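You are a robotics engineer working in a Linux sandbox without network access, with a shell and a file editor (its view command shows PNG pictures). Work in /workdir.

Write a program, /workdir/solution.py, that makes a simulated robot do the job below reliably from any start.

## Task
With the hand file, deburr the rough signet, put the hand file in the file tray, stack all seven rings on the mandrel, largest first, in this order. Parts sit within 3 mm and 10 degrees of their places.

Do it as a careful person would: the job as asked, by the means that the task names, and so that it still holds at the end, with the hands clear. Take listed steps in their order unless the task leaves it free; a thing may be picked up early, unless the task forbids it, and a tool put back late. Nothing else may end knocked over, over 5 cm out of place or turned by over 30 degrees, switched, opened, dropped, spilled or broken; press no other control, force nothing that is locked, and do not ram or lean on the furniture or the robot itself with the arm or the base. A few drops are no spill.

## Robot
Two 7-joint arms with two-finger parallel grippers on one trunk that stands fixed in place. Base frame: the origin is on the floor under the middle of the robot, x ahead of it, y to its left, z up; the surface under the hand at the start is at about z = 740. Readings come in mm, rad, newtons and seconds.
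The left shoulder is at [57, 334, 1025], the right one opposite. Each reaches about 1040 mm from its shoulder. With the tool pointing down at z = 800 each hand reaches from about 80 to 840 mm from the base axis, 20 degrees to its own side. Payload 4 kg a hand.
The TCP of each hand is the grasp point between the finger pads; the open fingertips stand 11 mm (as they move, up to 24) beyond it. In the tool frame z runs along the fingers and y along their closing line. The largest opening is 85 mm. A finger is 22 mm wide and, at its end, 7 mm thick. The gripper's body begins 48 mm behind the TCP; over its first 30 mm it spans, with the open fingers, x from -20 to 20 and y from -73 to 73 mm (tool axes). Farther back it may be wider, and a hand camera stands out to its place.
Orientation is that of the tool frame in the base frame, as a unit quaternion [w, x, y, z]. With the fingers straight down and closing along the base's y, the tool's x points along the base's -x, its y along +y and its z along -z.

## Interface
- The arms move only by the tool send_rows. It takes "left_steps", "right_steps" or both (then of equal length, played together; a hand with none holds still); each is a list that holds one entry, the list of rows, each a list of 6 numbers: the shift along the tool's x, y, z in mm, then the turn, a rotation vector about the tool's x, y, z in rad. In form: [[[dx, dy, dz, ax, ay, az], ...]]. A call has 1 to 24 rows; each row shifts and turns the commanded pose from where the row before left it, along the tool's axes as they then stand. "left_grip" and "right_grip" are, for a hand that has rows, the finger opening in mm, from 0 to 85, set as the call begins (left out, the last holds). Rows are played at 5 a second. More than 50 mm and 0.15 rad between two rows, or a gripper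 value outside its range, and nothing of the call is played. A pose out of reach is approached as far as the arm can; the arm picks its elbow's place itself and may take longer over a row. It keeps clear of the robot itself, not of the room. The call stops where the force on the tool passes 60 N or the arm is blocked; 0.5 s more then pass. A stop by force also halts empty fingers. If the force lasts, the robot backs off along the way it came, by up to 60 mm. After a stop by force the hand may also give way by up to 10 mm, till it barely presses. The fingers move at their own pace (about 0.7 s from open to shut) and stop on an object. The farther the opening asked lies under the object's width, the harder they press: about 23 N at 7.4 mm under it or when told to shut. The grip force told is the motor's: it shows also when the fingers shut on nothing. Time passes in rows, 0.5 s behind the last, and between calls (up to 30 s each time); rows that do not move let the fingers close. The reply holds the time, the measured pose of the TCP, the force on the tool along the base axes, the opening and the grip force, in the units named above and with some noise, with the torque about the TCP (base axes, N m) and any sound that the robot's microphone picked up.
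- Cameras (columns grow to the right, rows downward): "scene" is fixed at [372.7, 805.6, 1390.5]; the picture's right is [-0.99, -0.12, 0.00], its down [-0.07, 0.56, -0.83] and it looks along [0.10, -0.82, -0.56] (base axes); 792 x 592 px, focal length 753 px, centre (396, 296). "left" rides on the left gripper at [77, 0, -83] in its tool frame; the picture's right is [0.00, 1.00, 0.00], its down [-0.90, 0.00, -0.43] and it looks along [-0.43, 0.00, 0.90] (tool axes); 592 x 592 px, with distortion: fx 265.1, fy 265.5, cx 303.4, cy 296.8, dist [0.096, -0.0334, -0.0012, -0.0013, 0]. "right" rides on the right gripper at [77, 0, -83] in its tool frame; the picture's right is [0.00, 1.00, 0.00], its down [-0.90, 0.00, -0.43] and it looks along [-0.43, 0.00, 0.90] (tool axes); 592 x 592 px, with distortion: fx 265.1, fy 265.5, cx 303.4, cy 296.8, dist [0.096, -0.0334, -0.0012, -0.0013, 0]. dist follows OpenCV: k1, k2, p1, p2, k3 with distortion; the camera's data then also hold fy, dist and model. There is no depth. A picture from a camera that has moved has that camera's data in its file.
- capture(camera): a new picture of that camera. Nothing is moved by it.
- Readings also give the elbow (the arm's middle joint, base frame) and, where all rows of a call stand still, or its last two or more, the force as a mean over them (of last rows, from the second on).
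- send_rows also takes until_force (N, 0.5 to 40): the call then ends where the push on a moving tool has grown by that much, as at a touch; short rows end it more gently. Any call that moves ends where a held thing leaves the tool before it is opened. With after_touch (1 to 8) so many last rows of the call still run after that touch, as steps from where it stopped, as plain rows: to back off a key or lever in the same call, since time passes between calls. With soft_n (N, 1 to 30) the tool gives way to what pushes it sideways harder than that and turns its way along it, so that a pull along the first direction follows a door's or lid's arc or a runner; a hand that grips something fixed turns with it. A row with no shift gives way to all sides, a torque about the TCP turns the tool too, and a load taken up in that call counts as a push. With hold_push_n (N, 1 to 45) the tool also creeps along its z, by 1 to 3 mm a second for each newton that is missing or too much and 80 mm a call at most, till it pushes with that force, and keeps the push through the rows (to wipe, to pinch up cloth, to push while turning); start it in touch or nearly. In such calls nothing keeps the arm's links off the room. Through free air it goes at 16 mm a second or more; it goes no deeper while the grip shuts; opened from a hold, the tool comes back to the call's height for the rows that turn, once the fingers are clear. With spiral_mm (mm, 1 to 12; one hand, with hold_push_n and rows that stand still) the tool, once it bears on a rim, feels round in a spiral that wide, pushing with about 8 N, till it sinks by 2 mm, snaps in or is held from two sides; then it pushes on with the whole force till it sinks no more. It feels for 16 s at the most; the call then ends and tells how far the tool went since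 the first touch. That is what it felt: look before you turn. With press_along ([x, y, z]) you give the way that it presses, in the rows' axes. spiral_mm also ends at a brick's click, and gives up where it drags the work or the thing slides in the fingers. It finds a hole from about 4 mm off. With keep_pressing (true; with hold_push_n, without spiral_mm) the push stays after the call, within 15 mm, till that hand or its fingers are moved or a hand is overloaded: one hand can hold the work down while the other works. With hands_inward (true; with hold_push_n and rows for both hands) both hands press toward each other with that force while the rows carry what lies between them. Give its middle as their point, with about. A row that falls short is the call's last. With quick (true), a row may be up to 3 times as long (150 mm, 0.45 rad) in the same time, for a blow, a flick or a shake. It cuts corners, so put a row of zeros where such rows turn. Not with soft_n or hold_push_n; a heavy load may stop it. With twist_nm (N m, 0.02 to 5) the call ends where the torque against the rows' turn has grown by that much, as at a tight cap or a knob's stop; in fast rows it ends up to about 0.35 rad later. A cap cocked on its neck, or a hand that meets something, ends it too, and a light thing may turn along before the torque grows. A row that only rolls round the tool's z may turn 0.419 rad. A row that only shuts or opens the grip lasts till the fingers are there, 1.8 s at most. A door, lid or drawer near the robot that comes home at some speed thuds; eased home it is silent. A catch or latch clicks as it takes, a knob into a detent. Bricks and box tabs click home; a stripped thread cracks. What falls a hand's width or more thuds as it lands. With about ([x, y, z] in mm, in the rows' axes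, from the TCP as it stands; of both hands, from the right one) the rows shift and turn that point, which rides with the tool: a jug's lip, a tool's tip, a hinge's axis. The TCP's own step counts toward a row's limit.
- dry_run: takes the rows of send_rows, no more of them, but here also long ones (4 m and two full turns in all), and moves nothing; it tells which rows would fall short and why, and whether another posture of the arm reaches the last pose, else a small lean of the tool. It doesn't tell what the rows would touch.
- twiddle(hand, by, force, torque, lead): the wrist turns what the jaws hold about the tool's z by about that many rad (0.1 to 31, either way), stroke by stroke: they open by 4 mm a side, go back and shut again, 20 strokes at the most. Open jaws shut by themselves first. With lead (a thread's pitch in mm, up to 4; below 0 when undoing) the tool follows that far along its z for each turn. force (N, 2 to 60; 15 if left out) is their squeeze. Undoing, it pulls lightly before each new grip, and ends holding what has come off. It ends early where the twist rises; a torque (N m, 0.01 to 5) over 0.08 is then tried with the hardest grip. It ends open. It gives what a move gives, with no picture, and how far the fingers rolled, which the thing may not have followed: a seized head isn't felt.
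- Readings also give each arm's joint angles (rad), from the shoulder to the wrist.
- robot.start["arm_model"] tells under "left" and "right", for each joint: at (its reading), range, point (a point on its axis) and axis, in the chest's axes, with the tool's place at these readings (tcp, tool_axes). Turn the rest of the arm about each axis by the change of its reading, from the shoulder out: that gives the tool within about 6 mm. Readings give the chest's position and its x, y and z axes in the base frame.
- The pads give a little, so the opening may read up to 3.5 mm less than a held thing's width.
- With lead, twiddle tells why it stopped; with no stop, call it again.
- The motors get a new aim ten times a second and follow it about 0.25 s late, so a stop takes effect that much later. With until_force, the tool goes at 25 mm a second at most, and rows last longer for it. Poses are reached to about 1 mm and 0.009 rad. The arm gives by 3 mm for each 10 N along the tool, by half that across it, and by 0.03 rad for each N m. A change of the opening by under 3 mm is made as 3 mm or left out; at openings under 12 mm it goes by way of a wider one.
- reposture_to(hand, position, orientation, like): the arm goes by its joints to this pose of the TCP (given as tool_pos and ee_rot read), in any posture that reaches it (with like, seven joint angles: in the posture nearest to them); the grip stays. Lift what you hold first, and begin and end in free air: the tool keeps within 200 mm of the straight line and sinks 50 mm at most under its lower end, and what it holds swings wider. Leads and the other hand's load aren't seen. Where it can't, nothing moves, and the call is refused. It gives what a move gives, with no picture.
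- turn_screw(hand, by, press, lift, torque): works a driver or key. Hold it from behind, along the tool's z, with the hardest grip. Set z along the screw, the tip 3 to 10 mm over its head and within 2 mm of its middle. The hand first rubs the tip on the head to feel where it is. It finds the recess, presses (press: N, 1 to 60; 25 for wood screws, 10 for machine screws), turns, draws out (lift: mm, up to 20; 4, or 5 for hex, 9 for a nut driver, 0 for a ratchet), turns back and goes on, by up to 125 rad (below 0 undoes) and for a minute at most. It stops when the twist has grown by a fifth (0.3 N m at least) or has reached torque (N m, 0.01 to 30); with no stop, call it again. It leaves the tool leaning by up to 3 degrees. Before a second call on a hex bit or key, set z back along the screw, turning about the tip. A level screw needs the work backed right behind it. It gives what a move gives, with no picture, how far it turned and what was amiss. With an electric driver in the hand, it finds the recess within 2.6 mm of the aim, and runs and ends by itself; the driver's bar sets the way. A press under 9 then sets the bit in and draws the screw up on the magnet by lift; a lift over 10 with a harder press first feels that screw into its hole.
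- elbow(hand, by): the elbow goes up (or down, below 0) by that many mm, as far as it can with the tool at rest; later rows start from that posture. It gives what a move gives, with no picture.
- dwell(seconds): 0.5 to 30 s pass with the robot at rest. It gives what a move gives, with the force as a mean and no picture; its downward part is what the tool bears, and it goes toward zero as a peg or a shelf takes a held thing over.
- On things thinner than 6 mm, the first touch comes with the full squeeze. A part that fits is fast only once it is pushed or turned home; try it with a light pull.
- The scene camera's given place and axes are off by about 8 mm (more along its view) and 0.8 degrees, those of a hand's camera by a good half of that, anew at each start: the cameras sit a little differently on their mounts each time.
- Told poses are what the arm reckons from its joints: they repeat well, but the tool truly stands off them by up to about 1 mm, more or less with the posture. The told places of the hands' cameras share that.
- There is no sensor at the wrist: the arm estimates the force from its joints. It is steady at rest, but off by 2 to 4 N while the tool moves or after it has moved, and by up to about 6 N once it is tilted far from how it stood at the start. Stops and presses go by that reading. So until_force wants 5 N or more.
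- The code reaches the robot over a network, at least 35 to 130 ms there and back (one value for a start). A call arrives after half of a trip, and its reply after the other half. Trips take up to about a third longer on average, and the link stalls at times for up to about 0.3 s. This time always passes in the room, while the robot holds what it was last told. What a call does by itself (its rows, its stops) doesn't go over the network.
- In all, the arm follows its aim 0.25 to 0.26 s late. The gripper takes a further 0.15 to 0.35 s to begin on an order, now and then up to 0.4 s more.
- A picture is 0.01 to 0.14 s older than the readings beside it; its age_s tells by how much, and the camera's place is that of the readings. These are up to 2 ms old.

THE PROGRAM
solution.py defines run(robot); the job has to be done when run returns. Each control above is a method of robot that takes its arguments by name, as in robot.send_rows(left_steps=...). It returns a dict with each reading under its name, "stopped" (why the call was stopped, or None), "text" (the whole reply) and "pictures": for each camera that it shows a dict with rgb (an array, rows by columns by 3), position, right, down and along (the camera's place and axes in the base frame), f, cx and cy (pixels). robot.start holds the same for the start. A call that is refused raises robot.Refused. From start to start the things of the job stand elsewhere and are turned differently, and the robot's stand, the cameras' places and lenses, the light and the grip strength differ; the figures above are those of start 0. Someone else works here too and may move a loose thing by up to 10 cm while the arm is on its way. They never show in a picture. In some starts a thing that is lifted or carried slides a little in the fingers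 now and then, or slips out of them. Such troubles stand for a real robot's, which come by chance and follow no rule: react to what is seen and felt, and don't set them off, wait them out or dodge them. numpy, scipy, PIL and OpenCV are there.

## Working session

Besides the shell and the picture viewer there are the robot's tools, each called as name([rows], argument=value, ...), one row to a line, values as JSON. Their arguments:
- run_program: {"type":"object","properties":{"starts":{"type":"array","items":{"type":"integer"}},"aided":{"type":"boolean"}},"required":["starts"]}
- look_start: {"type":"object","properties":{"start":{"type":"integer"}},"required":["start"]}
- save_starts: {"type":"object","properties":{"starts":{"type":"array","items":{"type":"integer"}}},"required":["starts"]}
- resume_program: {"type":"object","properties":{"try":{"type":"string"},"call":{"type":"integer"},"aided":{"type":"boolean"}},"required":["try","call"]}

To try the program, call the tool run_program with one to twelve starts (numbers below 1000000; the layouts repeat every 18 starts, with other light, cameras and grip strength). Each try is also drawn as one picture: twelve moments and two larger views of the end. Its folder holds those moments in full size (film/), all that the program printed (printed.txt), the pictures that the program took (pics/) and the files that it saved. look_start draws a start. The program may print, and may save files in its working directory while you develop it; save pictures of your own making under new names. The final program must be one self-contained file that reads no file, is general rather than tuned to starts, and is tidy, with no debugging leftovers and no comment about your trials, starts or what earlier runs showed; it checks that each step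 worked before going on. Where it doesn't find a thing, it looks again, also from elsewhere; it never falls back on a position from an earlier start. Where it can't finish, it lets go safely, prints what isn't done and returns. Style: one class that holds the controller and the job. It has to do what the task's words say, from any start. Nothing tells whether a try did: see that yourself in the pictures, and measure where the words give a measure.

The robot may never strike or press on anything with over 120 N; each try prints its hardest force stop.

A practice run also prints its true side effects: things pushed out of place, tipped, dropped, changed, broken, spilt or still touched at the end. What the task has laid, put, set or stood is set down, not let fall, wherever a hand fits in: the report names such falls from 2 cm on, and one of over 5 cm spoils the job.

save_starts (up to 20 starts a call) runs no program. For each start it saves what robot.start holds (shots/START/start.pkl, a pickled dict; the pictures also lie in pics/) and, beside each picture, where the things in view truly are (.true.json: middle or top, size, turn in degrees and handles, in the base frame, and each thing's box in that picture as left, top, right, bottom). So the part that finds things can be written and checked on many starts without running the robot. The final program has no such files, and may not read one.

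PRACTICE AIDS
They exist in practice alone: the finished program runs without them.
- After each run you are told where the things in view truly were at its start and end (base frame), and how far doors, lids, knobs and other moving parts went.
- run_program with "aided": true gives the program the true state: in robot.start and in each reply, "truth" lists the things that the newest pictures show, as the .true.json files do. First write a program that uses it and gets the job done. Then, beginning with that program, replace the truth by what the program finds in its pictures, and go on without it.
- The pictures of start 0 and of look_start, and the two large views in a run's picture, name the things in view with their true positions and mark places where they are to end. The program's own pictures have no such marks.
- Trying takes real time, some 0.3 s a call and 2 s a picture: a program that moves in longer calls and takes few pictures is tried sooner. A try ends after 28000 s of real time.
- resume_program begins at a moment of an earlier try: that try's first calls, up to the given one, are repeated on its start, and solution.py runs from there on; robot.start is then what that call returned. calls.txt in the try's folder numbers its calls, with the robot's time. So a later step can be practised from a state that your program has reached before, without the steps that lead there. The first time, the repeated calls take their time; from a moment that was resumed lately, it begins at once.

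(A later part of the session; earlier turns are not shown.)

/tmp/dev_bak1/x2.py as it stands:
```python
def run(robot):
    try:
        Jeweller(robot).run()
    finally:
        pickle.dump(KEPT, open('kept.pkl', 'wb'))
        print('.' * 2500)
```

```bash
cd /workdir && sed -n 380,740p dev/p3_ctl.py; cat dev/dbg.py dev/x2.py
```

```text
                hand, pose, heading = plan
                dbg('move', ring.size, hand, pose, 'to', middle, heading)
                self.park(OTHER[hand])
                self.pick_ring(ring, hand, pose)
                return self.put_ring(hand, middle, floor, heading)
        raise Setback("there is no way to move a ring")

    def seat_pose(self, size, heading):
        return grasp_pose(self.mandrel.middle, seat_height(size), heading, self.RING_LEAN)

    def stacking_plan(self, ring):
        plans = []
        for cost, hand, pose in self.ring_grasps(ring, [self.RING_LEAN]):
            if ring.size == SIGNET:
                headings = [self.own_heading(hand, pose[3] + SIGNET_SEAT_YAW - ring.yaw)]
            else:
                headings = SIDE[hand] * np.arange(-120.0, 1.0, 15.0)
            for heading in headings:
                seat = self.seat_pose(ring.size, heading)
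                if self.card_gap(hand_places(seat, 40.0)) > 15:
                    plans.append((cost + self.effort(hand, seat), hand, pose, heading))
        return self.cheapest(plans)

    def stack_ring(self):
        """Puts the next ring on its seat, first moving it to where it can be taken for that."""
        size = self.stacked
        if size not in self.rings:
            return self.feel_for_ring(size)
        ring = self.rings[size]
        plan = self.stacking_plan(ring)
        if plan is None:
            spots = [(ring.middle, ring.floor)] * (ring.floor == BLOCK_TOP) + self.free_spots()
            return self.move_ring(ring, spots, SIGNET_SEAT_YAW if size == SIGNET else None)
        hand, pose, heading = plan
        dbg('stack', size, hand, pose, heading)
        self.park(OTHER[hand])
        self.pick_ring(ring, hand, pose)
        self.thread(hand, heading)

    def thread(self, hand, heading):
        """Brings the held ring over the mandrel, checks the aim and seats it."""
        load = self.load[hand]
        hover = pose_with(load.point, np.append(self.mandrel.middle, MANDREL_TIP + 10), heading, load.lean)
        self.carry(hand, hover)
        view, base = self.look(hand), solid(self.mandrel.middle, BASE_TOP)
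        share = fit_edges([view], base, circle_outline(BASE_RADIUS), darkness)
        place, axes = self.frame(hand)
        centre = place + axes @ load.point
        seen, = fit_rims([view], centre[:2], centre[2], [load.size], 4.0)
        keep('hand', view=view, centre=centre, size=load.size, heading=heading, mandrel=self.mandrel, pose=self.pose(hand))
        dbg(' inhand', self.width(hand), seen.score, turned(seen.middle - centre[:2], -heading), seen.yaw, 'base', share, base.middle - self.mandrel.middle, self.reading[hand + '_joint angles'])
        if abs(self.width(hand) - load.width) > 2.5:
            raise Setback("the ring no longer sits in the fingers as it did")
        if share > 0.3 and np.linalg.norm(base.middle - self.mandrel.middle) < 3:
            hover = shifted(hover, base.middle - self.mandrel.middle)
        self.move(hand, shifted(hover, z=-5.0))
        self.seat(hand, hover[2] - MANDREL_TIP - 10 + seat_height(load.size))

    def seat(self, hand, z):
        """Slides the held ring down the shaft until the hand is at this height, and lets go. At a touch on
        the way the hand gives way sideways, and goes on from there."""
        for _ in range(6):
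            pose = self.pose(hand)
            touch = pose[2] > z + 6 and self.feel(hand, np.r_[pose[:2], z + 5, pose[3:]], 4.0, 8.0)
            touch = touch or self.feel(hand, np.r_[pose[:2], z - 6, pose[3:]], 1.2, 7.0)
            above = self.pose(hand)[2] - z
            dbg(' seat', touch, above, (self.pose(hand) - pose)[:2], self.force(hand), self.width(hand))
            if above < 2.5:
                break
        if not touch or above > 8 or self.width(hand) < self.load[hand].width - 2.5:
            raise Setback("a ring did not come to rest on its seat")
        self.let_go(hand)
        self.move(hand, np.r_[pose[:2], MANDREL_TIP + 50, pose[3:]])
        if above < 2.5:
            self.stacked += 1

    def feel_for_ring(self, size):
        """Feels along the mandrel for a ring that is not on the table, and seats it if it is there."""
        plan = self.cheapest([(self.effort(hand, pose), hand, pose) for hand in SIDE
                              for pose in [self.seat_pose(size, -90.0 if size == SIGNET else -70.0 * SIDE[hand])]])
        (hand, pose), width = plan, ring_width(size)
        self.park(OTHER[hand])
        self.travel(hand, np.r_[pose[:2], MANDREL_TIP + 50, pose[3:]], grip=width + self.PLAY)
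        for lift in (RING_HEIGHT + 1, 0.0):
            if not self.feel(hand, shifted(pose, z=lift), 4.0) and self.grip(hand, 0) > width - 1.5:
                point = in_tool(pose, np.append(self.mandrel.middle, seat_height(size)))
                self.load[hand] = SimpleNamespace(size=size, width=width, origin=None, outline=point[None])
                self.move(hand, shifted(self.pose(hand), z=3.0))
                return self.seat(hand, pose[2])
            dbg(' felt', lift, self.width(hand), width)
            self.grip(hand, width + self.PLAY)
        raise Setback(f"ring {size + 1} was not found")

    # ------------------------------------------------------------ the file

    def file_grasps(self, file, hands):
        """Ways to take the file by its handle or by the root of its blade, as (cost, hand, pose, hold)."""
        middle = np.append(file.middle, file.floor + FILE_HALF[1])
        for along, (back, lean) in itertools.product((-42.0, -33.0, -52.0, -65.0, -80.0, 3.0, 18.0),
                                                     ((0, 25.0), (0, 12.0), (0, 0.0), (180, 0.0), (180, 20.0))):
            width = 2 * (FILE_HALF[1] if along < 0 else BLADE_HALF_WIDTH)
            pose = grasp_pose(file.middle + along * toward(file.yaw), file.floor, file.yaw + back, lean, 9.0)
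            crowding = self.crowding(hand_places(pose, width + self.PLAY), self.file)
            hold = SimpleNamespace(along=along, back=back, lean=lean, width=width, point=in_tool(pose, middle),
                                   outline=in_tool(pose, file_places(middle, file.yaw)))
            for hand in hands:
                own = np.r_[pose[:3], self.own_heading(hand, pose[3]), lean]
                cost = crowding + self.effort(hand, own) + ((along + 42) / 15) ** 2
                if np.isfinite(cost):
                    yield cost, hand, own, hold

    def file_pose(self, hand, hold, middle, yaw, pitch=0.0):
        """The pose that has the held file's middle at a place."""
        lean = hold.lean + (-pitch if hold.back else pitch)
        return pose_with(hold.point, middle, self.own_heading(hand, yaw + hold.back), lean)

    def pick_file(self, hand, pose, hold):
        """Looks at the file from close by and takes it."""
        self.park(OTHER[hand])
        self.travel(hand, shifted(pose, z=70.0), grip=85)
        view = self.look(hand)
        seen, share = fit_file([view], self.file)
        keep('file', view=view, file=self.file, seen=seen)
        dbg(' file', share, turned(seen.middle - self.file.middle, -seen.yaw), seen.yaw - self.file.yaw, self.reading[hand + '_joint angles'])
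        if share < 0.35 or np.linalg.norm(seen.middle - self.file.middle) > 8:
            raise Setback("the file is no longer as it was seen")
        middle = np.append(seen.middle, seen.floor + FILE_HALF[1])
        hold.origin = pose = self.file_pose(hand, hold, middle, seen.yaw)
        self.move(hand, shifted(pose, z=40.0), grip=hold.width + self.PLAY)
        self.close_on(hand, pose, hold.width)
        self.load[hand], self.file = hold, None

    def tray_poses(self, hand, hold):
        for yaw in (self.tray.yaw, self.tray.yaw + 180):
            pose = self.file_pose(hand, hold, np.append(self.tray.middle, TRAY_FLOOR + FILE_HALF[1]), yaw)
            yield self.effort(hand, pose) + self.crowding(hand_places(pose, hold.width + self.PLAY), self.file), pose

    def file_is_stowed(self):
        if self.file is None or self.tray is None:
            return False
        askew = abs(wrapped(2 * (self.file.yaw - self.tray.yaw))) / 2
        return np.linalg.norm(self.file.middle - self.tray.middle) < 2.2 and askew < 4

    def stow_file(self):
        """Lays the file in the middle of its tray and looks where it has come to lie."""
        if self.tray is None:
            raise Setback("the tray was not found")
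        hand = next((hand for hand in SIDE if self.load[hand] is not None), None)
        if hand is None:
            if self.file is None:
                raise Setback("the file was not found")
            plan = self.cheapest([(cost + min(entry[0] for entry in self.tray_poses(hand, hold)), hand, pose, hold)
                                  for cost, hand, pose, hold in self.file_grasps(self.file, SIDE)])
            if plan is None:
                raise Setback("there is no way to take the file")
            hand = plan[0]
            self.pick_file(*plan)
        plan = self.cheapest(list(self.tray_poses(hand, self.load[hand])))
        if plan is None:
            raise Setback("there is no way to lay the file in its tray")
        pose, = plan
        dbg('stow', hand, pose)
        self.set_down(hand, pose)
        self.travel(hand, pose_with(CAMERA, np.append(self.tray.middle, 1030.0), pose[3], 22.0), grip=85)
        views, points = [self.look(hand)], grid(self.tray.middle, 200.0, 1.0)
        colour = mosaic(views, at_height(points, BASE_TOP))
        keep('stow', views=views, tray=self.tray)
        self.tray = find_tray(views, colour, points)
        self.file = find_file(views, colour, points, self.floor_at)
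        dbg(' stowed', self.file and self.tray and (turned(self.file.middle - self.tray.middle, -self.file.yaw), wrapped(self.file.yaw - self.tray.yaw)))

    # ------------------------------------------------------------ deburring

    @staticmethod
    def file_on_burr(signet, contact):
        """Middle, yaw and pitch of the file with its butt on the table and this point of its blade on the burr."""
        burr = np.append(signet.middle - RIM_RADII[SIGNET] * toward(signet.yaw), signet.top + 1.0)
        pitch = np.degrees(np.arcsin((burr[2] - TABLE - FILE_HALF[1]) / (FILE_HALF[0] + contact)))
        return burr - contact * tool_axes(signet.yaw, pitch)[:, 0], signet.yaw, pitch

    def holding_pose(self, signet):
        return grasp_pose(signet.middle, signet.floor, self.own_heading("left", signet.yaw + 180), self.HOLD_LEAN)

    def filing_pose(self, hold, signet, contact):
        return self.file_pose("right", hold, *self.file_on_burr(signet, contact))

    def filing_cost(self, signet, ignore):
        """How well the signet can be filed where it stands: room for both hands, and a free lane for the file."""
        holder = self.holding_pose(signet)
        lane = np.vstack([file_places(*self.file_on_burr(signet, contact)) for contact in self.STROKE])
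        if signet.floor != BLOCK_TOP or footprint_distance(solid(self.block.middle, 0, BLOCK_HALF - 13), signet.middle) > 0:
            return np.inf
        if self.clearance(lane, [*ignore, self.file]) < 1.5 or abs(wrapped(signet.yaw - 90)) > 45:
            return np.inf
        sides = np.vstack([lane + np.append(aside * toward(signet.yaw + 90), 0.0) for aside in (-9, 0, 9)])
        gaps = [self.clearance(places, [*ignore, self.file, self.block])
                for places in (sides, hand_places(holder, ring_width(SIGNET) + self.PLAY))]
        if min(gaps) < 4:
            return np.inf
        return (12 / min(gaps)) ** 2 + self.effort("left", holder) + (wrapped(signet.yaw - 90) / 30) ** 2

    def filing_spot(self, ignore):
        spots = [ring_at(SIGNET, self.block.middle + [x, 22 - BLOCK_HALF[1]], BLOCK_TOP, yaw)
                 for x in (-18, -9, 0, 9, 18) for yaw in range(54, 127, 9)]
        return self.cheapest([(self.filing_cost(spot, ignore) + ((spot.middle[0] - self.block.middle[0]) / 30) ** 2, spot)
                              for spot in spots])

    def prepare_signet(self):
        """One move toward having the signet on the block with a free lane for the file."""
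        signet = self.rings[SIGNET]
        plan = self.filing_spot([signet])
        if plan:
            return self.move_ring(signet, [(plan[0].middle, BLOCK_TOP)], plan[0].yaw)
        plan = self.filing_spot(list(self.rings.values()))
        if plan is None:
            raise Setback("there is no room for filing")
        lane = solid(plan[0].middle - 60 * toward(plan[0].yaw), TABLE, (100, 0), plan[0].yaw)
        ring = min((ring for ring in self.rings.values() if ring is not signet),
                   key=lambda ring: footprint_distance(lane, ring.middle))
        self.move_ring(ring, [spot for spot in self.free_spots() if spot[1] == TABLE])

    def filing_plan(self, signet, file):
        holder, plans = hand_places(self.holding_pose(signet), ring_width(SIGNET) + self.PLAY), []
        for cost, hand, pose, hold in self.file_grasps(file, ["right"]):
            if not -60 < hold.along < 0:
                continue
            poses = [self.filing_pose(hold, signet, contact) for contact in self.STROKE]
            places = np.vstack([hand_places(pose, hold.width + self.PLAY) for pose in poses])
            if np.linalg.norm(places[:, None] - holder, axis=-1).min() > 20:
                cost += self.crowding(places, self.file) + max(self.effort(hand, pose) for pose in poses)
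                plans.append((cost, hand, pose, hold))
        return self.cheapest(plans)

    def shift_file(self, signet):
        """Lays the file down nearby, where the right hand can take it for filing."""
        file, grasps = self.file, list(self.file_grasps(self.file, SIDE))
        spots = [lying_file(handle - HANDLE_MIDDLE * toward(yaw), TABLE, yaw)
                 for handle in grid(self.mandrel.middle + [-40, 30], [100, 200], 25.0).reshape(-1, 2)
                 for yaw in file.yaw + np.arange(0.0, 360.0, 30.0)]
        spots.sort(key=lambda spot: np.linalg.norm(spot.middle - file.middle) + abs(wrapped(spot.yaw - file.yaw)))
        for spot in spots:
            middle = np.append(spot.middle, TABLE + FILE_HALF[1])
            if self.clearance(at_height(file_places(middle, spot.yaw)[:, :2], TABLE), [file]) < 18:
                continue
            plans = []
            for cost, hand, pose, hold in grasps:
                there = self.file_pose(hand, hold, middle, spot.yaw)
                cost += self.effort(hand, there) + self.crowding(hand_places(there, hold.width + self.PLAY), file)
                plans.append((cost, hand, pose, hold, there))
            plan = self.cheapest(plans)
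            if plan and self.filing_plan(signet, spot):
                hand, pose, hold, there = plan
                self.pick_file(hand, pose, hold)
                self.set_down(hand, there)
                self.file = spot
                return
        raise Setback("there is no way to take the file")

    def deburr(self):
        if SIGNET not in self.rings or self.file is None:
            raise Setback("the signet or the file was not found")
        signet = self.rings[SIGNET]
        if not np.isfinite(self.filing_cost(signet, [signet])):
            return self.prepare_signet()
        plan = self.filing_plan(signet, self.file)
        if plan is None:
            return self.shift_file(signet)
        dbg('filing', plan[1], plan[2].along, plan[2].back, plan[2].lean)
        self.pick_file(*plan)
        self.carry("right", shifted(self.filing_pose(plan[2], signet, 125.0), z=25.0))
        self.file_signet(self.pick_ring(signet, "left", self.holding_pose(signet)))

    def file_signet(self, signet):
        """Files the signet that the left hand holds on the block until its rim shows no burr."""
        keep('burr', view=self.look('left'), signet=signet, bout=0)
        for bout in range(5):
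            self.file_bout(signet)
            keep('burr', view=self.look('left'), view2=self.look('right'), pose=self.pose('right'), hold=self.load['right'], signet=signet, bout=bout + 1)
        self.deburred = True
        self.let_go("left")
        self.rings[SIGNET] = signet
        self.park("left")

    def file_bout(self, signet):
        """Lays the file on the burr, presses and strokes, and takes the file off again."""
        hold, (near, far) = self.load["right"], self.STROKE
        lying = {contact: self.filing_pose(hold, signet, contact) for contact in (near, (near + far) / 2, far, 110.0)}
        self.move("right", shifted(lying[110.0], z=15.0), shifted(lying[far], z=15.0))
        self.move("right", shifted(lying[far], z=4.0))
        share = (FILE_HALF[0] + hold.along) / (FILE_HALF[0] + (near + far) / 2)
        push = float(np.clip(self.force("right")[2] + self.FILE_PRESSURE / share, 1.0, 20.0))
        press = dict(hold_push_n=push, press_along=(self.frame("right")[1].T @ -UP).tolist())
        dbg(' bout', push, self.force('right'))
        self.send("right", [STILL] * 5, **press)
        dbg('  pressed', self.pose('right') - lying[far], self.force('right'))
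        for _ in range(1):
            sink = self.pose("right")[2] - lying[far][2]
            stroke = [shifted(lying[contact], z=sink) for contact in ((near + far) / 2, near, (near + far) / 2, far)]
            stop = self.send("right", self.rows("right", stroke * 6), **press)
            dbg('  stroked', stop, self.pose('right') - lying[far], self.force('right'), self.width('right'), self.width('left'))
        self.move("right", shifted(self.pose("right"), z=0.5))
        dbg('  eased', self.pose('right') - lying[far], self.force('right'))
        self.grip("right", hold.width + self.PLAY)
        self.move("right", lying[far])
        dbg('  regrip', self.grip("right", 0), self.force('right'))
        self.move("right", shifted(lying[far], z=15.0), shifted(lying[110.0], z=15.0))

    # ------------------------------------------------------------ the job

    def free_hand(self, hand):
        """Puts what a hand holds back where it came from, and lifts the hand."""
        load, pose = self.load[hand], self.pose(hand)
        if load is not None and load.origin is not None and self.width(hand) > 5:
            try:
                if np.linalg.norm(pose[:3] - load.origin[:3]) > 6:
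                    self.set_down(hand, load.origin)
            except Setback:
                self.send(hand, self.rows(hand, [shifted(self.pose(hand), z=-150.0)], 4.0), until_force=6.0)
        self.load[hand] = None
        if self.width(hand) < 30:
            self.grip(hand, 34.0 if self.width(hand) < 5 else self.width(hand) + self.PLAY)
        self.rise(hand)

    def undone(self):
        return [text for text, done in (("the signet is not deburred", self.deburred),
                                        ("the file is not in its tray", self.deburred and self.file_is_stowed()),
                                        (f"{self.stacked} of 7 rings are stacked", self.stacked == 7)) if not done]

    def step(self, afresh):
        """Does the next piece of the job, if need be after a fresh look at everything."""
        if afresh:
            for hand in SIDE:
                self.free_hand(hand)
            for hand in SIDE:
                self.straighten(hand)
            self.survey()
        elif not self.deburred:
            self.deburr()
        elif not self.file_is_stowed():
            self.stow_file()
        else:
            self.stack_ring()

    def run(self):
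        afresh, setbacks = True, 0
        for _ in range(60):
            if not self.undone() or setbacks > 6:
                break
            try:
                self.step(afresh)
                afresh = False
            except (Setback, self.robot.Refused) as setback:
                print(f"Setback: {setback}.")
                afresh, setbacks = True, setbacks + 1
        for hand in SIDE:
            self.free_hand(hand)
            self.park(hand)
        print("Not done: " + "; ".join(self.undone()) + "." if self.undone() else "The job is done.")

import pickle, copy
np.set_printoptions(precision=1, suppress=True, linewidth=200)
KEPT = []
def dbg(*a):
    print(*[round(float(x), 2) if isinstance(x, (float, np.floating)) else np.array(x) if isinstance(x, list) else x for x in a])
def keep(tag, **k):
    KEPT.append(SimpleNamespace(tag=tag, **copy.deepcopy(k)))



class Counted:
    def __init__(self, robot):
        self.robot, self.calls, self.start, self.Refused = robot, 0, robot.start, robot.Refused
    def __getattr__(self, name):
        def call(**k):
            self.calls += 1
            return getattr(self.robot, name)(**k)
        return call

class Dev(Jeweller):
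    def step(self, afresh):
        state = {k: v for k, v in vars(self).items() if k not in ('robot', 'reading')}
        STATES[self.robot.calls] = (afresh, copy.deepcopy(state))
        dbg('-- call', self.robot.calls, 't', self.reading['t'])
        super().step(afresh)

STATES = {}
RESUME = None
def run(robot):
    j = Dev(Counted(robot))
    if RESUME:
        afresh, state = pickle.load(open(f'/workdir/runs/{RESUME[0]}/states.pkl', 'rb'))[RESUME[1]]
        vars(j).update(state); j.robot.calls = RESUME[1]
        if 'left_tool_pos' not in j.reading: j.reading = j.robot.dwell(seconds=0.5)
        first = [afresh]; step = j.step
        j.step = lambda a: step(first.pop() if first else a)
    try:
        j.run()
    finally:
        pickle.dump(KEPT, open('kept.pkl', 'wb')); pickle.dump(STATES, open('states.pkl', 'wb'))
        print('.' * 2500)
```

```bash
cd /workdir && grep -v '^\.\.\.' runs/028_start17/printed.txt | cut -c1-220; ls runs/028_start17
```

```text
-- call 0 t 0.0
cal left [-2.3 -3.  -3.5  0.2  1.  -0.6] 845 [634.7 -90.2] [5.3 5.1 4.8]
cal right [5.6 4.9 4.6 0.5 1.2 1.3] 684 [635.9 -89.9] [5.3 5.2 4.9]
rings 0:0.97@667,93 1:0.99@427,105 2:0.95@609,94 3:0.98@560,50 4:0.97@670,-170 5:0.99@613,22 6:0.98@698,-238
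map [-101.    1.] [774.3   0.2] [ 430.3 -109.9   90. ] [ 585.7 -151.2  -93.7] [[622. 217.]
 [521. 215.]]
-- call 47 t 61.8
move 2 left [ 606.7   93.   767.6 -152.8   12. ] to [ 534.3 -112. ] 0.0
 seen [-0. -0. -0. -0. -0. -0. -0.] [-4.9  2. ] 158.87 [ 0.3  1.  -0.2  1.  -0.   1.3  2.3]
Setback: a ring is no longer as it was seen.
-- call 51 t 83.7
rings 0:0.98@667,93 1:0.99@427,105 2:0.94@639,173 3:0.98@560,50 4:0.97@670,-170 5:0.99@613,21 6:0.97@698,-238
map [-101.    1.] [774.2   0.2] [ 430.3 -109.9   89.9] [ 585.7 -151.4  -93.8] [[622. 217.]
 [523. 215.]]
-- call 98 t 145.3
move 2 left [639.2 173.3 765.8 -61.4   0. ] to [ 534.3 -112. ] 90.0
 seen [-0.1  0.1  0.7  0.2 -0.  -0.  -0. ] [ 0.3 -0.3] -0.98 [ 0.4  0.9  0.3  1.2 -0.2  1.   1. ]
 grip 23.2 -0.3 31.9 [-0.1  0.2  0.8 -0.1 -0.1]
 set True [ 0.3 -0.6  0.  -0.  -0. ] [-0.1 -0.4  1.5] 23.2
-- call 111 t 175.7
 file 1.0 [-0.2  0.1] 0.04 [-0.4  0.9 -0.9  1.5  0.5  0.8  0.9]
 grip 12.0 0.0 31.6 [ 0.1 -0.1 -0.4 -0.   0. ]
 set True [-0.2 -0.6 -1.6  0.1  0. ] [-2.3 -2.3  0.8] 12.0
-- call 126 t 203.8
filing [ 594.4 -198.8  765.8   86.2    0. ] -42.0 180 0.0
 file 1.0 [1.8 0.5] 0.3 [-0.2  0.9 -0.8  1.4  0.7  1.1  0.8]
 grip 17.2 0.2 31.9 [-0.1  0.4 -0.4 -0.3  0.1]
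 seen [-0.   0.4  0.8  0.1  0.1  0.1  0.1] [-0.1 -0.1] 4.64 [ 0.4  1.   0.1  1.7 -1.6  0.9  2.5]
 grip 23.2 -0.3 32.1 [-0.1  0.8 -0.6 -0.1  0. ]
 bout 10.65 [-2.2 -1.8 -0.4]
  pressed [ 0.4  0.7 -0.6 -0.  -0.2] [-4.9 -0.9 11.1]
  stroked None [ 0.6  1.7 -4.2  0.1  0.1] [-0.9  0.9  7.3] 17.2 23.2
  eased [ 0.8  1.2 -4.3  0.2  0. ] [-1.3  1.5  5.9]
  regrip 17.2 [-1.7 -1.3  0.3]
 bout 11.05 [-2.2 -0.5  0. ]
  pressed [ 1.  -0.2 -0.4 -0.1  0. ] [-5.4 -2.  11.8]
  stroked None [ 0.7  2.9 -3.9  0.3 -0.3] [-3.7  1.  10.9] 17.2 23.2
  eased [ 0.4  1.9 -4.1  0.1 -0.2] [-3.9 -0.6 11.1]
  regrip 17.2 [-3.1 -1.   0.8]
 bout 10.75 [-4.3 -2.1 -0.3]
  pressed [ 0.4  0.5 -0.2  0.  -0.1] [-5.8 -1.9 11. ]
  stroked None [ 0.8  2.7 -3.8 -0.3  0.2] [-5.2  3.7  9.1] 17.2 22.8
  eased [ 0.6  2.  -3.9 -0.3  0.1] [-3.7  4.5  9. ]
  regrip 17.2 [-2.3 -0.2  2.1]
 bout 11.25 [-1.7  0.2  0.2]
  pressed [ 0.5 -0.1 -0.4  0.2  0.3] [-4.7 -3.  10.1]
  stroked None [ 1.   3.6 -4.5  0.1 -0.4] [-0.5  3.4 11.3] 17.2 22.8
  eased [ 0.8  2.2 -4.7  0.2 -0.3] [-1.5  2.2 11.7]
  regrip 17.2 [-2.7 -1.4 -0.8]
 bout 11.75 [-2.8 -1.2  0.7]
  pressed [ 0.1 -0.3 -0.1 -0.  -0.2] [-4.5  0.  12.5]
  stroked None [ 1.7  2.8 -4.7 -0.1  0.2] [-1.9  3.7 11.4] 17.2 22.8
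  eased [ 1.4  1.6 -4.9  0.1  0.2] [-3.2  1.7 10.1]
  regrip 17.6 [-2.1 -0.5  1.1]
-- call 206 t 326.9
stow right [430.4 -65.9 769.8  89.9   0. ]
 set True [ 0.4 -0.5  0.9  0.4  0.2] [-3.7 -1.3 -0.1] 17.2
 stowed (array([2.8, 1. ]), np.float64(-179.8547719358442))
-- call 216 t 344.1
 file 0.86 [2.  0.3] -0.06 [ 0.2  0.7 -0.6  1.8  0.5  0.8  0.6]
 grip 17.6 0.6 31.7 [ 0.1  0.4  0.2 -0.  -0.2]
stow right [430.2 -66.1 769.8  89.9   0. ]
 set True [ 0.3 -0.   0.2  0.1 -0.2] [-2.1 -1.5  0.9] 17.2
 stowed (array([-1.6,  0.8]), np.float64(-179.9540792890853))
-- call 232 t 364.8
stack 0 left [663.5  99.6 767.9 -60.   33. ] -60.0
 seen [ 1.   0.4  0.1 -0.1 -0.1 -0.1 -0. ] [-0.1 -0.2] 0.0 [ 0.3  0.9  0.2  1.6 -1.1  0.7  1.8]
 grip 26.4 -0.3 31.8 [ 0.1 -0.5 -0.  -0.  -0.1]
 inhand 26.4 0.49 [0.2 0.3] 0.0 base 0.48 [-0.1 -0.6] [ 0.7  0.8  0.4  1.4 -0.9  0.7  1.2]
 seat True -0.1 [-0.7  0.3] [ 0.2 -1.   1.5] 26.4
-- call 247 t 393.5
stack 1 right [428.   98.2 767.9 100.   33. ] 60.0
 seen [1.  0.8 0.  0.  0.1 0.1] [ 0.3 -0.3] 0.0 [ 0.1  0.9 -0.8  1.7  0.2  0.4  1. ]
 grip 25.6 0.36 31.6 [-0.3 -0.   0.3 -0.1  0.2]
 inhand 25.6 0.48 [ 0.8 -1. ] 0.0 base 0.48 [-0.1 -0.4] [-0.2  0.8 -0.7  1.6  0.   0.5  0.8]
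 seat True 5.9 [0.4 0.4] [-4.5 -2.9  0.1] 25.6
 seat True 6.0 [-0.2  0.1] [-3.6 -2.7  1.2] 25.6
 seat True 5.6 [0.2 0. ] [-4.1 -4.3  2.2] 25.6
 seat True 5.5 [0. 0.] [-4.6 -4.4  2. ] 25.6
 seat True 5.5 [0. 0.] [-4.7 -4.3  2.1] 25.6
 seat True 5.4 [0.1 0. ] [-4.7 -4.3  2.2] 25.6
-- call 267 t 431.1
 felt 11.5 20.4 25.24
 seat True 0.28 [ 0.3 -0.2] [-3.6 -2.   0.8] 25.6
-- call 280 t 451.5
stack 2 right [ 533.6 -104.8  781.9  -85.3   33. ] 90.0
 seen [ 1.   0.2  0.  -0.  -0. ] [ 0.1 -0.7] -5.58 [ 1.1  1.2  1.   1.2 -0.4  1.3 -1.8]
 grip 23.2 -0.3 31.8 [ 0.2  0.4  0.2 -0.1 -0.1]
 inhand 23.2 0.68 [ 0.8 -1.4] -85.82 base 0.56 [ 0.2 -0.3] [-0.3  1.  -1.   1.3  0.2  1.   1.2]
 seat True 1.2 [-0.9  0.2] [-6.3 -1.1  0.3] 23.2
-- call 295 t 481.3
stack 3 right [558.6  43.  767.9  80.   33. ] 60.0
 seen [1.  0.9 0.  0. ] [-0.1  0.1] 0.0 [-0.   1.  -0.7  1.6  0.3  0.4  0.8]
 grip 22.0 -0.36 31.5 [ 0.1 -0.2 -0.6 -0.3  0.1]
 inhand 22.0 0.46 [ 0.2 -0.6] 0.0 base 0.56 [-0.2 -0.2] [-0.3  0.8 -0.7  1.6  0.2  0.5  0.7]
 seat True 0.8 [-0.6  0. ] [-2.9 -2.1  1.8] 22.0
-- call 309 t 503.3
stack 4 right [ 666.4 -176.1  767.9   60.    33. ] 60.0
 seen [ 1.   0.6 -0. ] [ 0.4 -0.4] 0.0 [-0.4  1.  -0.7  1.6  0.2  0.4  0.9]
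 grip 20.4 -0.7 32.1 [ 0.   0.1 -0.1 -0.3  0.1]
 inhand 20.4 0.37 [ 0.3 -1.4] 0.0 base 0.58 [-0.  -0.2] [-0.3  0.8 -0.7  1.6  0.1  0.5  0.7]
 seat True 0.6 [-0.3  1.1] [-5.3 -1.2  3.1] 20.4
-- call 323 t 523.6
stack 5 left [610.8  28.4 767.9 -70.   33. ] -60.0
 seen [1.  0.9] [-0.1  0. ] 0.0 [ 0.4  0.8  0.1  1.6 -1.1  0.6  1.9]
 grip 19.2 -0.18 31.6 [ 0.7 -0.6  0.3  0.1  0.1]
 inhand 19.2 0.08 [-0.8 -1.2] -0.0 base 0.58 [-0.3  0.6] [ 0.7  0.8  0.4  1.4 -0.9  0.7  1.2]
 seat True 0.3 [ 0.6 -0.3] [-0.3 -0.5  1.8] 19.2
-- call 338 t 548.9
stack 6 right [ 693.3 -243.4  767.9   50.    33. ] 60.0
 seen [1.] [ 0.5 -0.7] 0.0 [-0.5  1.  -0.7  1.5  0.1  0.4  0.9]
 grip 18.0 -0.04 31.5 [ 0.4  0.3 -0.  -0.  -0. ]
 inhand 18.0 0.34 [-0.1 -0.3] -0.0 base 0.58 [-0.2 -0.2] [-0.2  0.8 -0.7  1.6  0.1  0.5  0.7]
 seat True 0.6 [-0.3  0.8] [-4.6  0.   1.2] 18.0
The job is done.
calls.txt
film
film.png
kept.pkl
pics
printed.txt
solution.py
states.pkl
```

```bash
cd /workdir && grep -v '^\.\.\.' runs/028_start4/printed.txt | cut -c1-220; cat dev/hands.py dev/burrs.py dev/off.py
```

```text
-- call 0 t 0.0
cal left [ 0.3  0.5  6.3  0.1 -0.7 -0.9] 619 [586.5 -41. ] [5.  4.8 4.5]
cal right [ 1.4 -2.1 -4.8 -0.5  1.1 -0.3] 803 [583.6 -39.9] [5.1 4.9 4.5]
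rings 0:0.98@611,195 1:0.99@566,35 2:0.98@458,31 3:0.96@652,17 4:0.98@616,-127 5:0.98@684,94 6:0.98@623,83
map [-101.    1.] [735.5  -0.1] [375.9  33.4  94. ] [ 485.4 -177.    -7. ] [[471. 266.]
 [569. 268.]]
-- call 48 t 58.1
move 2 right [459.1  32.7 767.6  52.8  12. ] to [484.  -62.5] 90.0
 seen [0.  0.4 1.  0.2 0.1 0.1 0.1] [0.6 0.2] -4.13 [ 0.8  0.7  0.2  1.7 -0.3  0.5  0.5]
 grip 23.7 0.2 31.5 [ 0.5  0.5  0.6  0.1 -0.2]
 set True [ 0.4  0.5  0.2 -0.  -0.2] [-1.5 -1.1  2. ] 23.7
-- call 59 t 87.9
filing [ 440.5 -171.5  767.6   -7.    12. ] -42.0 0 12.0
 file 0.91 [-1.8  0.1] 0.01 [ 0.8  0.5  0.4  2.1 -0.2  0.4 -0.4]
 grip 17.0 0.0 31.9 [ 0.3 -0.4 -0.9  0.   0.3]
 seen [0.1 0.4 1.  0.2 0.1 0.1 0.2] [-0.1  2.5] 6.42 [-0.1  1.  -0.7  1.9 -1.2  0.4  2.5]
 grip 23.3 -0.2 31.5 [ 0.8  0.1 -0.6 -0.3 -0.3]
 bout 12.55 [-3.2  0.5  1.5]
  pressed [-0.1  0.  -1.1 -0.1  0.6] [-4.8  0.2 11.5]
  stroked None [ 1.   3.4 -7.5 -0.2  0.1] [-3.1  5.  13.3] 17.0 23.3
  eased [ 0.7  2.5 -7.4 -0.1 -0.2] [-1.7  3.8 11.2]
  regrip 17.0 [-2.4 -1.   1.1]
 bout 11.55 [-3.1 -1.1  0.5]
  pressed [ 0.5  0.2 -0.9 -0.   0.1] [-5.7 -2.9 13.1]
  stroked None [ 0.8  2.8 -7.4 -0.   0.3] [-3.2  5.3 11.1] 17.0 23.3
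  eased [ 0.8  2.2 -7.5 -0.1  0.1] [-2.6  4.4  9.5]
  regrip 17.0 [-1.3 -0.2  1.1]
 bout 13.75 [-1.5 -0.6  2.7]
  pressed [ 0.3 -0.2  0.2  0.1 -0. ] [-4.8 -2.  13.2]
  stroked None [ 1.1  5.  -7.4 -0.1  0.6] [-3.2  5.9 14.9] 17.0 23.3
  eased [ 0.7  3.6 -7.2 -0.   0.3] [-3.4  5.6 12.8]
  regrip 17.0 [-2.1 -0.6  1.6]
 bout 12.95 [-3.4 -1.   1.9]
  pressed [ 0.6  0.3 -0.1  0.4  0.2] [-6.  -2.4 11.9]
  stroked None [ 1.1  3.4 -7.2 -0.1  0.6] [-1.3  5.2 12.8] 17.0 23.3
  eased [ 0.8  2.4 -7.5 -0.1  0.3] [-1.3  5.7 13.1]
  regrip 17.0 [-1.1 -0.5  0.2]
 bout 12.05 [-2.  0.  1.]
  pressed [ 0.9 -0.7 -0.5 -0.   0.2] [-4.4 -1.2 11.3]
  stroked None [ 0.4  4.2 -7.2  0.   0.3] [-2.6  3.7 14.5] 17.0 23.3
  eased [ 0.4  2.7 -7.5 -0.   0.1] [-1.6  3.2 12.1]
  regrip 17.0 [-2.1 -0.7 -0.2]
-- call 138 t 201.0
stow right [379.  -11.8 771.6  94.   12. ]
 set True [ 1.  -0.2  0.9 -0.4 -0.2] [-0.9  0.3  1.1] 17.0
 stowed (array([9. , 0.3]), np.float64(0.06726697358732281))
-- call 147 t 213.8
 file 0.78 [-0.8 -0.5] 0.1 [ 0.5  0.7 -0.5  1.8  0.4  0.8  0.5]
 grip 17.0 0.0 32.2 [-0.   0.2 -0.5 -0.  -0.2]
stow right [378.6  -6.9 769.8  94.    0. ]
 set True [-0.2  0.5 -0.7 -0.1 -0.2] [-0.8  0.  -0.9] 17.0
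 stowed (array([1.9, 1.4]), np.float64(-0.34018505738308136))
-- call 163 t 233.5
 file 0.78 [-1.5 -0.6] 0.39 [ 0.5  0.7 -0.5  1.8  0.4  0.8  0.5]
 grip 17.0 0.0 31.4 [-0.2  0.5  0.8 -0.1  0.1]
stow right [378.6  -6.8 769.8  94.    0. ]
 set True [ 0.9  0.2  0.9 -0.   0.2] [ 0.4 -0.9  0.5] 17.0
 stowed (array([1. , 0.3]), np.float64(0.18623140202231525))
-- call 179 t 252.6
stack 0 left [607.1 201.1 767.9 -60.   33. ] -75.0
 seen [ 1.   0.7  0.2 -0.  -0.   0.   0.1] [0.6 1.2] 0.0 [-0.2  0.8 -0.3  1.8 -0.8  0.5  1.8]
 grip 27.4 0.7 31.9 [-0.2 -0.3 -0.   0.2 -0.1]
 inhand 27.4 0.36 [-0.   0.3] 0.0 base 0.56 [ 0.6 -0.4] [ 0.3  0.7 -0.1  1.5 -0.6  0.7  1.4]
 seat True 0.2 [0. 0.] [1.  0.4 2.5] 27.4
-- call 195 t 281.3
stack 1 left [564.6  42.  767.9 -80.   33. ] -75.0
 seen [ 1.   0.7 -0.   0.1 -0.1 -0. ] [0.6 0.4] 0.0 [ 0.1  0.8 -0.3  1.7 -0.7  0.5  1.8]
 grip 25.2 -0.04 31.9 [ 0.4  0.4 -0.3  0.  -0.1]
 inhand 25.2 0.38 [-0.2 -0.3] 0.0 base 0.5 [ 0.9 -0.4] [ 0.3  0.7 -0.1  1.5 -0.6  0.7  1.4]
 seat True 0.7 [ 0.  -0.3] [0.1 0.8 2.7] 25.2
-- call 209 t 302.7
stack 2 right [483.7 -52.6 781.9 -83.7  33. ] 90.0
 seen [ 1.   0.3 -0.  -0.1 -0.1] [-1.5 -1.8] -3.72 [ 0.8  1.   0.   1.2  0.4  1.4 -2.5]
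 grip 23.3 -0.2 31.7 [ 0.5  0.2 -0.8 -0.1  0.1]
 inhand 23.3 0.6 [-2.2  0.7] -95.56 base 0.5 [0.1 0.2] [-0.4  1.2 -1.5  1.4  0.9  1.   0.6]
 seat True 1.0 [0.3 1.2] [0.2 2.3 3.3] 23.3
-- call 226 t 337.9
stack 3 left [650.   24.1 767.9 -70.   33. ] -75.0
 seen [1.  1.  0.1 0. ] [0.7 0.6] -0.0 [ 0.2  0.9 -0.2  1.4 -0.7  0.6  1.5]
 grip 22.6 0.24 31.6 [-0.4  0.6  0.3  0.2  0. ]
 inhand 22.6 0.14 [-0.3 -0.7] -0.0 base 0.38 [ 1.  -0.8] [ 0.3  0.7 -0.1  1.5 -0.6  0.7  1.4]
 seat True 0.6 [-0.1  0.4] [-0.4 -0.5  3.3] 22.6
-- call 241 t 364.7
stack 4 right [ 613.4 -134.   767.9   70.    33. ] 75.0
 seen [1.  0.4 0. ] [ 0.4 -0.3] 0.0 [-0.5  1.2 -1.1  1.6  0.9  0.6  0.4]
 grip 20.7 -0.4 31.6 [ 0.3  0.1  0.5  0.1 -0.1]
 inhand 20.7 0.54 [0.5 1. ] 0.0 base 0.6 [ 0.  -0.5] [-0.4  1.  -1.2  1.6  0.8  0.7  0.4]
 seat True 0.7 [ 1.1 -0.5] [-2.3 -0.1  2.2] 20.7
-- call 256 t 389.4
stack 5 left [680.6 100.3 767.9 -60.   33. ] -75.0
 seen [1.  0.9] [0.6 0.8] 0.0 [ 0.1  0.9 -0.2  1.5 -0.7  0.5  1.5]
 grip 19.6 0.22 32.3 [ 0.2 -0.2  0.3 -0.1 -0.2]
 inhand 19.6 0.05 [-0.6 -1.1] 0.0 base 0.44 [ 0.6 -0.4] [ 0.3  0.7 -0.1  1.5 -0.6  0.7  1.3]
 seat True 0.9 [-0.3  0.1] [-1.5 -1.3  3.9] 19.6
-- call 271 t 414.7
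stack 6 left [620.   89.4 767.9 -70.   33. ] -75.0
 seen [1.] [0.8 0.8] -0.0 [ 0.   0.9 -0.3  1.6 -0.7  0.5  1.7]
 grip 18.1 0.06 31.9 [-0.5 -0.1 -0.6 -0.2  0.1]
 inhand 18.1 0.16 [-0.9 -1.8] 0.0 base 0.54 [0.5 0.8] [ 0.3  0.7 -0.1  1.5 -0.6  0.7  1.3]
 seat True 1.0 [-0.1 -0.4] [0.9 0.9 4.6] 18.1
The job is done.
exec(open('/workdir/dev/off.py').read())
rows=[]
for run in sys.argv[1:]:
    K=[k for k in pickle.load(open(f'/workdir/runs/{run}/kept.pkl','rb')) if k.tag=='hand']; ims=[]
    for k in K[:8]:
        P=k.centre[:2]+turned(grid([0,0],17,0.15),k.heading+180); uv=project(k.view,at_height(P,k.centre[2]+RING_HEIGHT)).astype(np.float32)
        im=cv2.remap(k.view.rgb,uv[...,0],uv[...,1],cv2.INTER_CUBIC).copy(); c=im.shape[0]//2
        m,sc=fit_held_ring(k.view,k.size,k.centre[:2],k.centre[2]+RING_HEIGHT,-90.)
        for p in turned(m+turned(rim_outline(k.size)[0][::3],-90)-k.centre[:2],-k.heading-180): cv2.circle(im,(int(c+p[1]/0.15),int(c+p[0]/0.15)),1,(255,0,0),-1)
        d=turned(m-k.centre[:2],-k.heading)
        cv2.putText(im,f'{run[4:]} {k.size} {sc:.2f} {d[0]:.1f} {d[1]:.1f}',(2,12),0,0.4,(0,255,0),1); ims.append(im)
    rows.append(np.hstack(ims+[np.zeros_like(ims[0])]*(8-len(ims))))
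cv2.imwrite('/tmp/a.png',np.vstack(rows)[...,::-1])
exec(open('/workdir/dev/off.py').read())
rows=[]
for run in sys.argv[1:]:
    K=[k for k in pickle.load(open(f'/workdir/runs/{run}/kept.pkl','rb')) if k.tag=='burr']; ims=[]
    for k in K[:8]:
        s=k.signet; m,sc=fit_held_ring(k.view,2,s.middle,s.top,s.yaw); d=turned(m-s.middle,-s.yaw); s.middle=m; mark=burr_mark(k.view,s)
        s=k.signet; P=s.middle+turned(grid([-10,0],[4.5,8],0.075),s.yaw); uv=project(k.view,at_height(P,s.top)).astype(np.float32)
        im=cv2.remap(k.view.rgb,uv[...,0],uv[...,1],cv2.INTER_CUBIC)[:120,::-1][:,:212].copy(); cv2.putText(im,f'{run[9:]} {k.bout} m{mark:.2f} s{sc:.2f} {d[0]:.1f} {d[1]:.1f}',(2,115),0,0.4,(0,255,0),1); ims.append(im)
    rows.append(np.hstack(ims+[np.zeros_like(ims[0])]*(8-len(ims))))
cv2.imwrite('/tmp/a.png',np.vstack(rows)[...,::-1])
import json,glob,sys,time,pickle
from PIL import Image
exec(''.join(open('/workdir/dev/'+f).read() for f in ('p1_geo.py','p2_vis.py','dbg.py','p3_ctl.py')))
np.set_printoptions(precision=2,suppress=True,linewidth=200)
def load_views(run,hand,first=0,n=9):
    out=[]
    for f in sorted(glob.glob(f'/workdir/runs/{run}/pics/*_{hand}.png'))[1:][first:first+n]:
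        p=json.load(open(f[:-4]+'.json')); p['rgb']=np.array(Image.open(f).convert('RGB')); out.append(make_view(p))
    return out
def prep(V):
    m,a=calibrate(V); w=np.nanmedian(mosaic(V, at_height(grid([560, 40], 130, 4), TABLE)), axis=(0, 1))
    for v in V: v.wood=w
    return m,a
```

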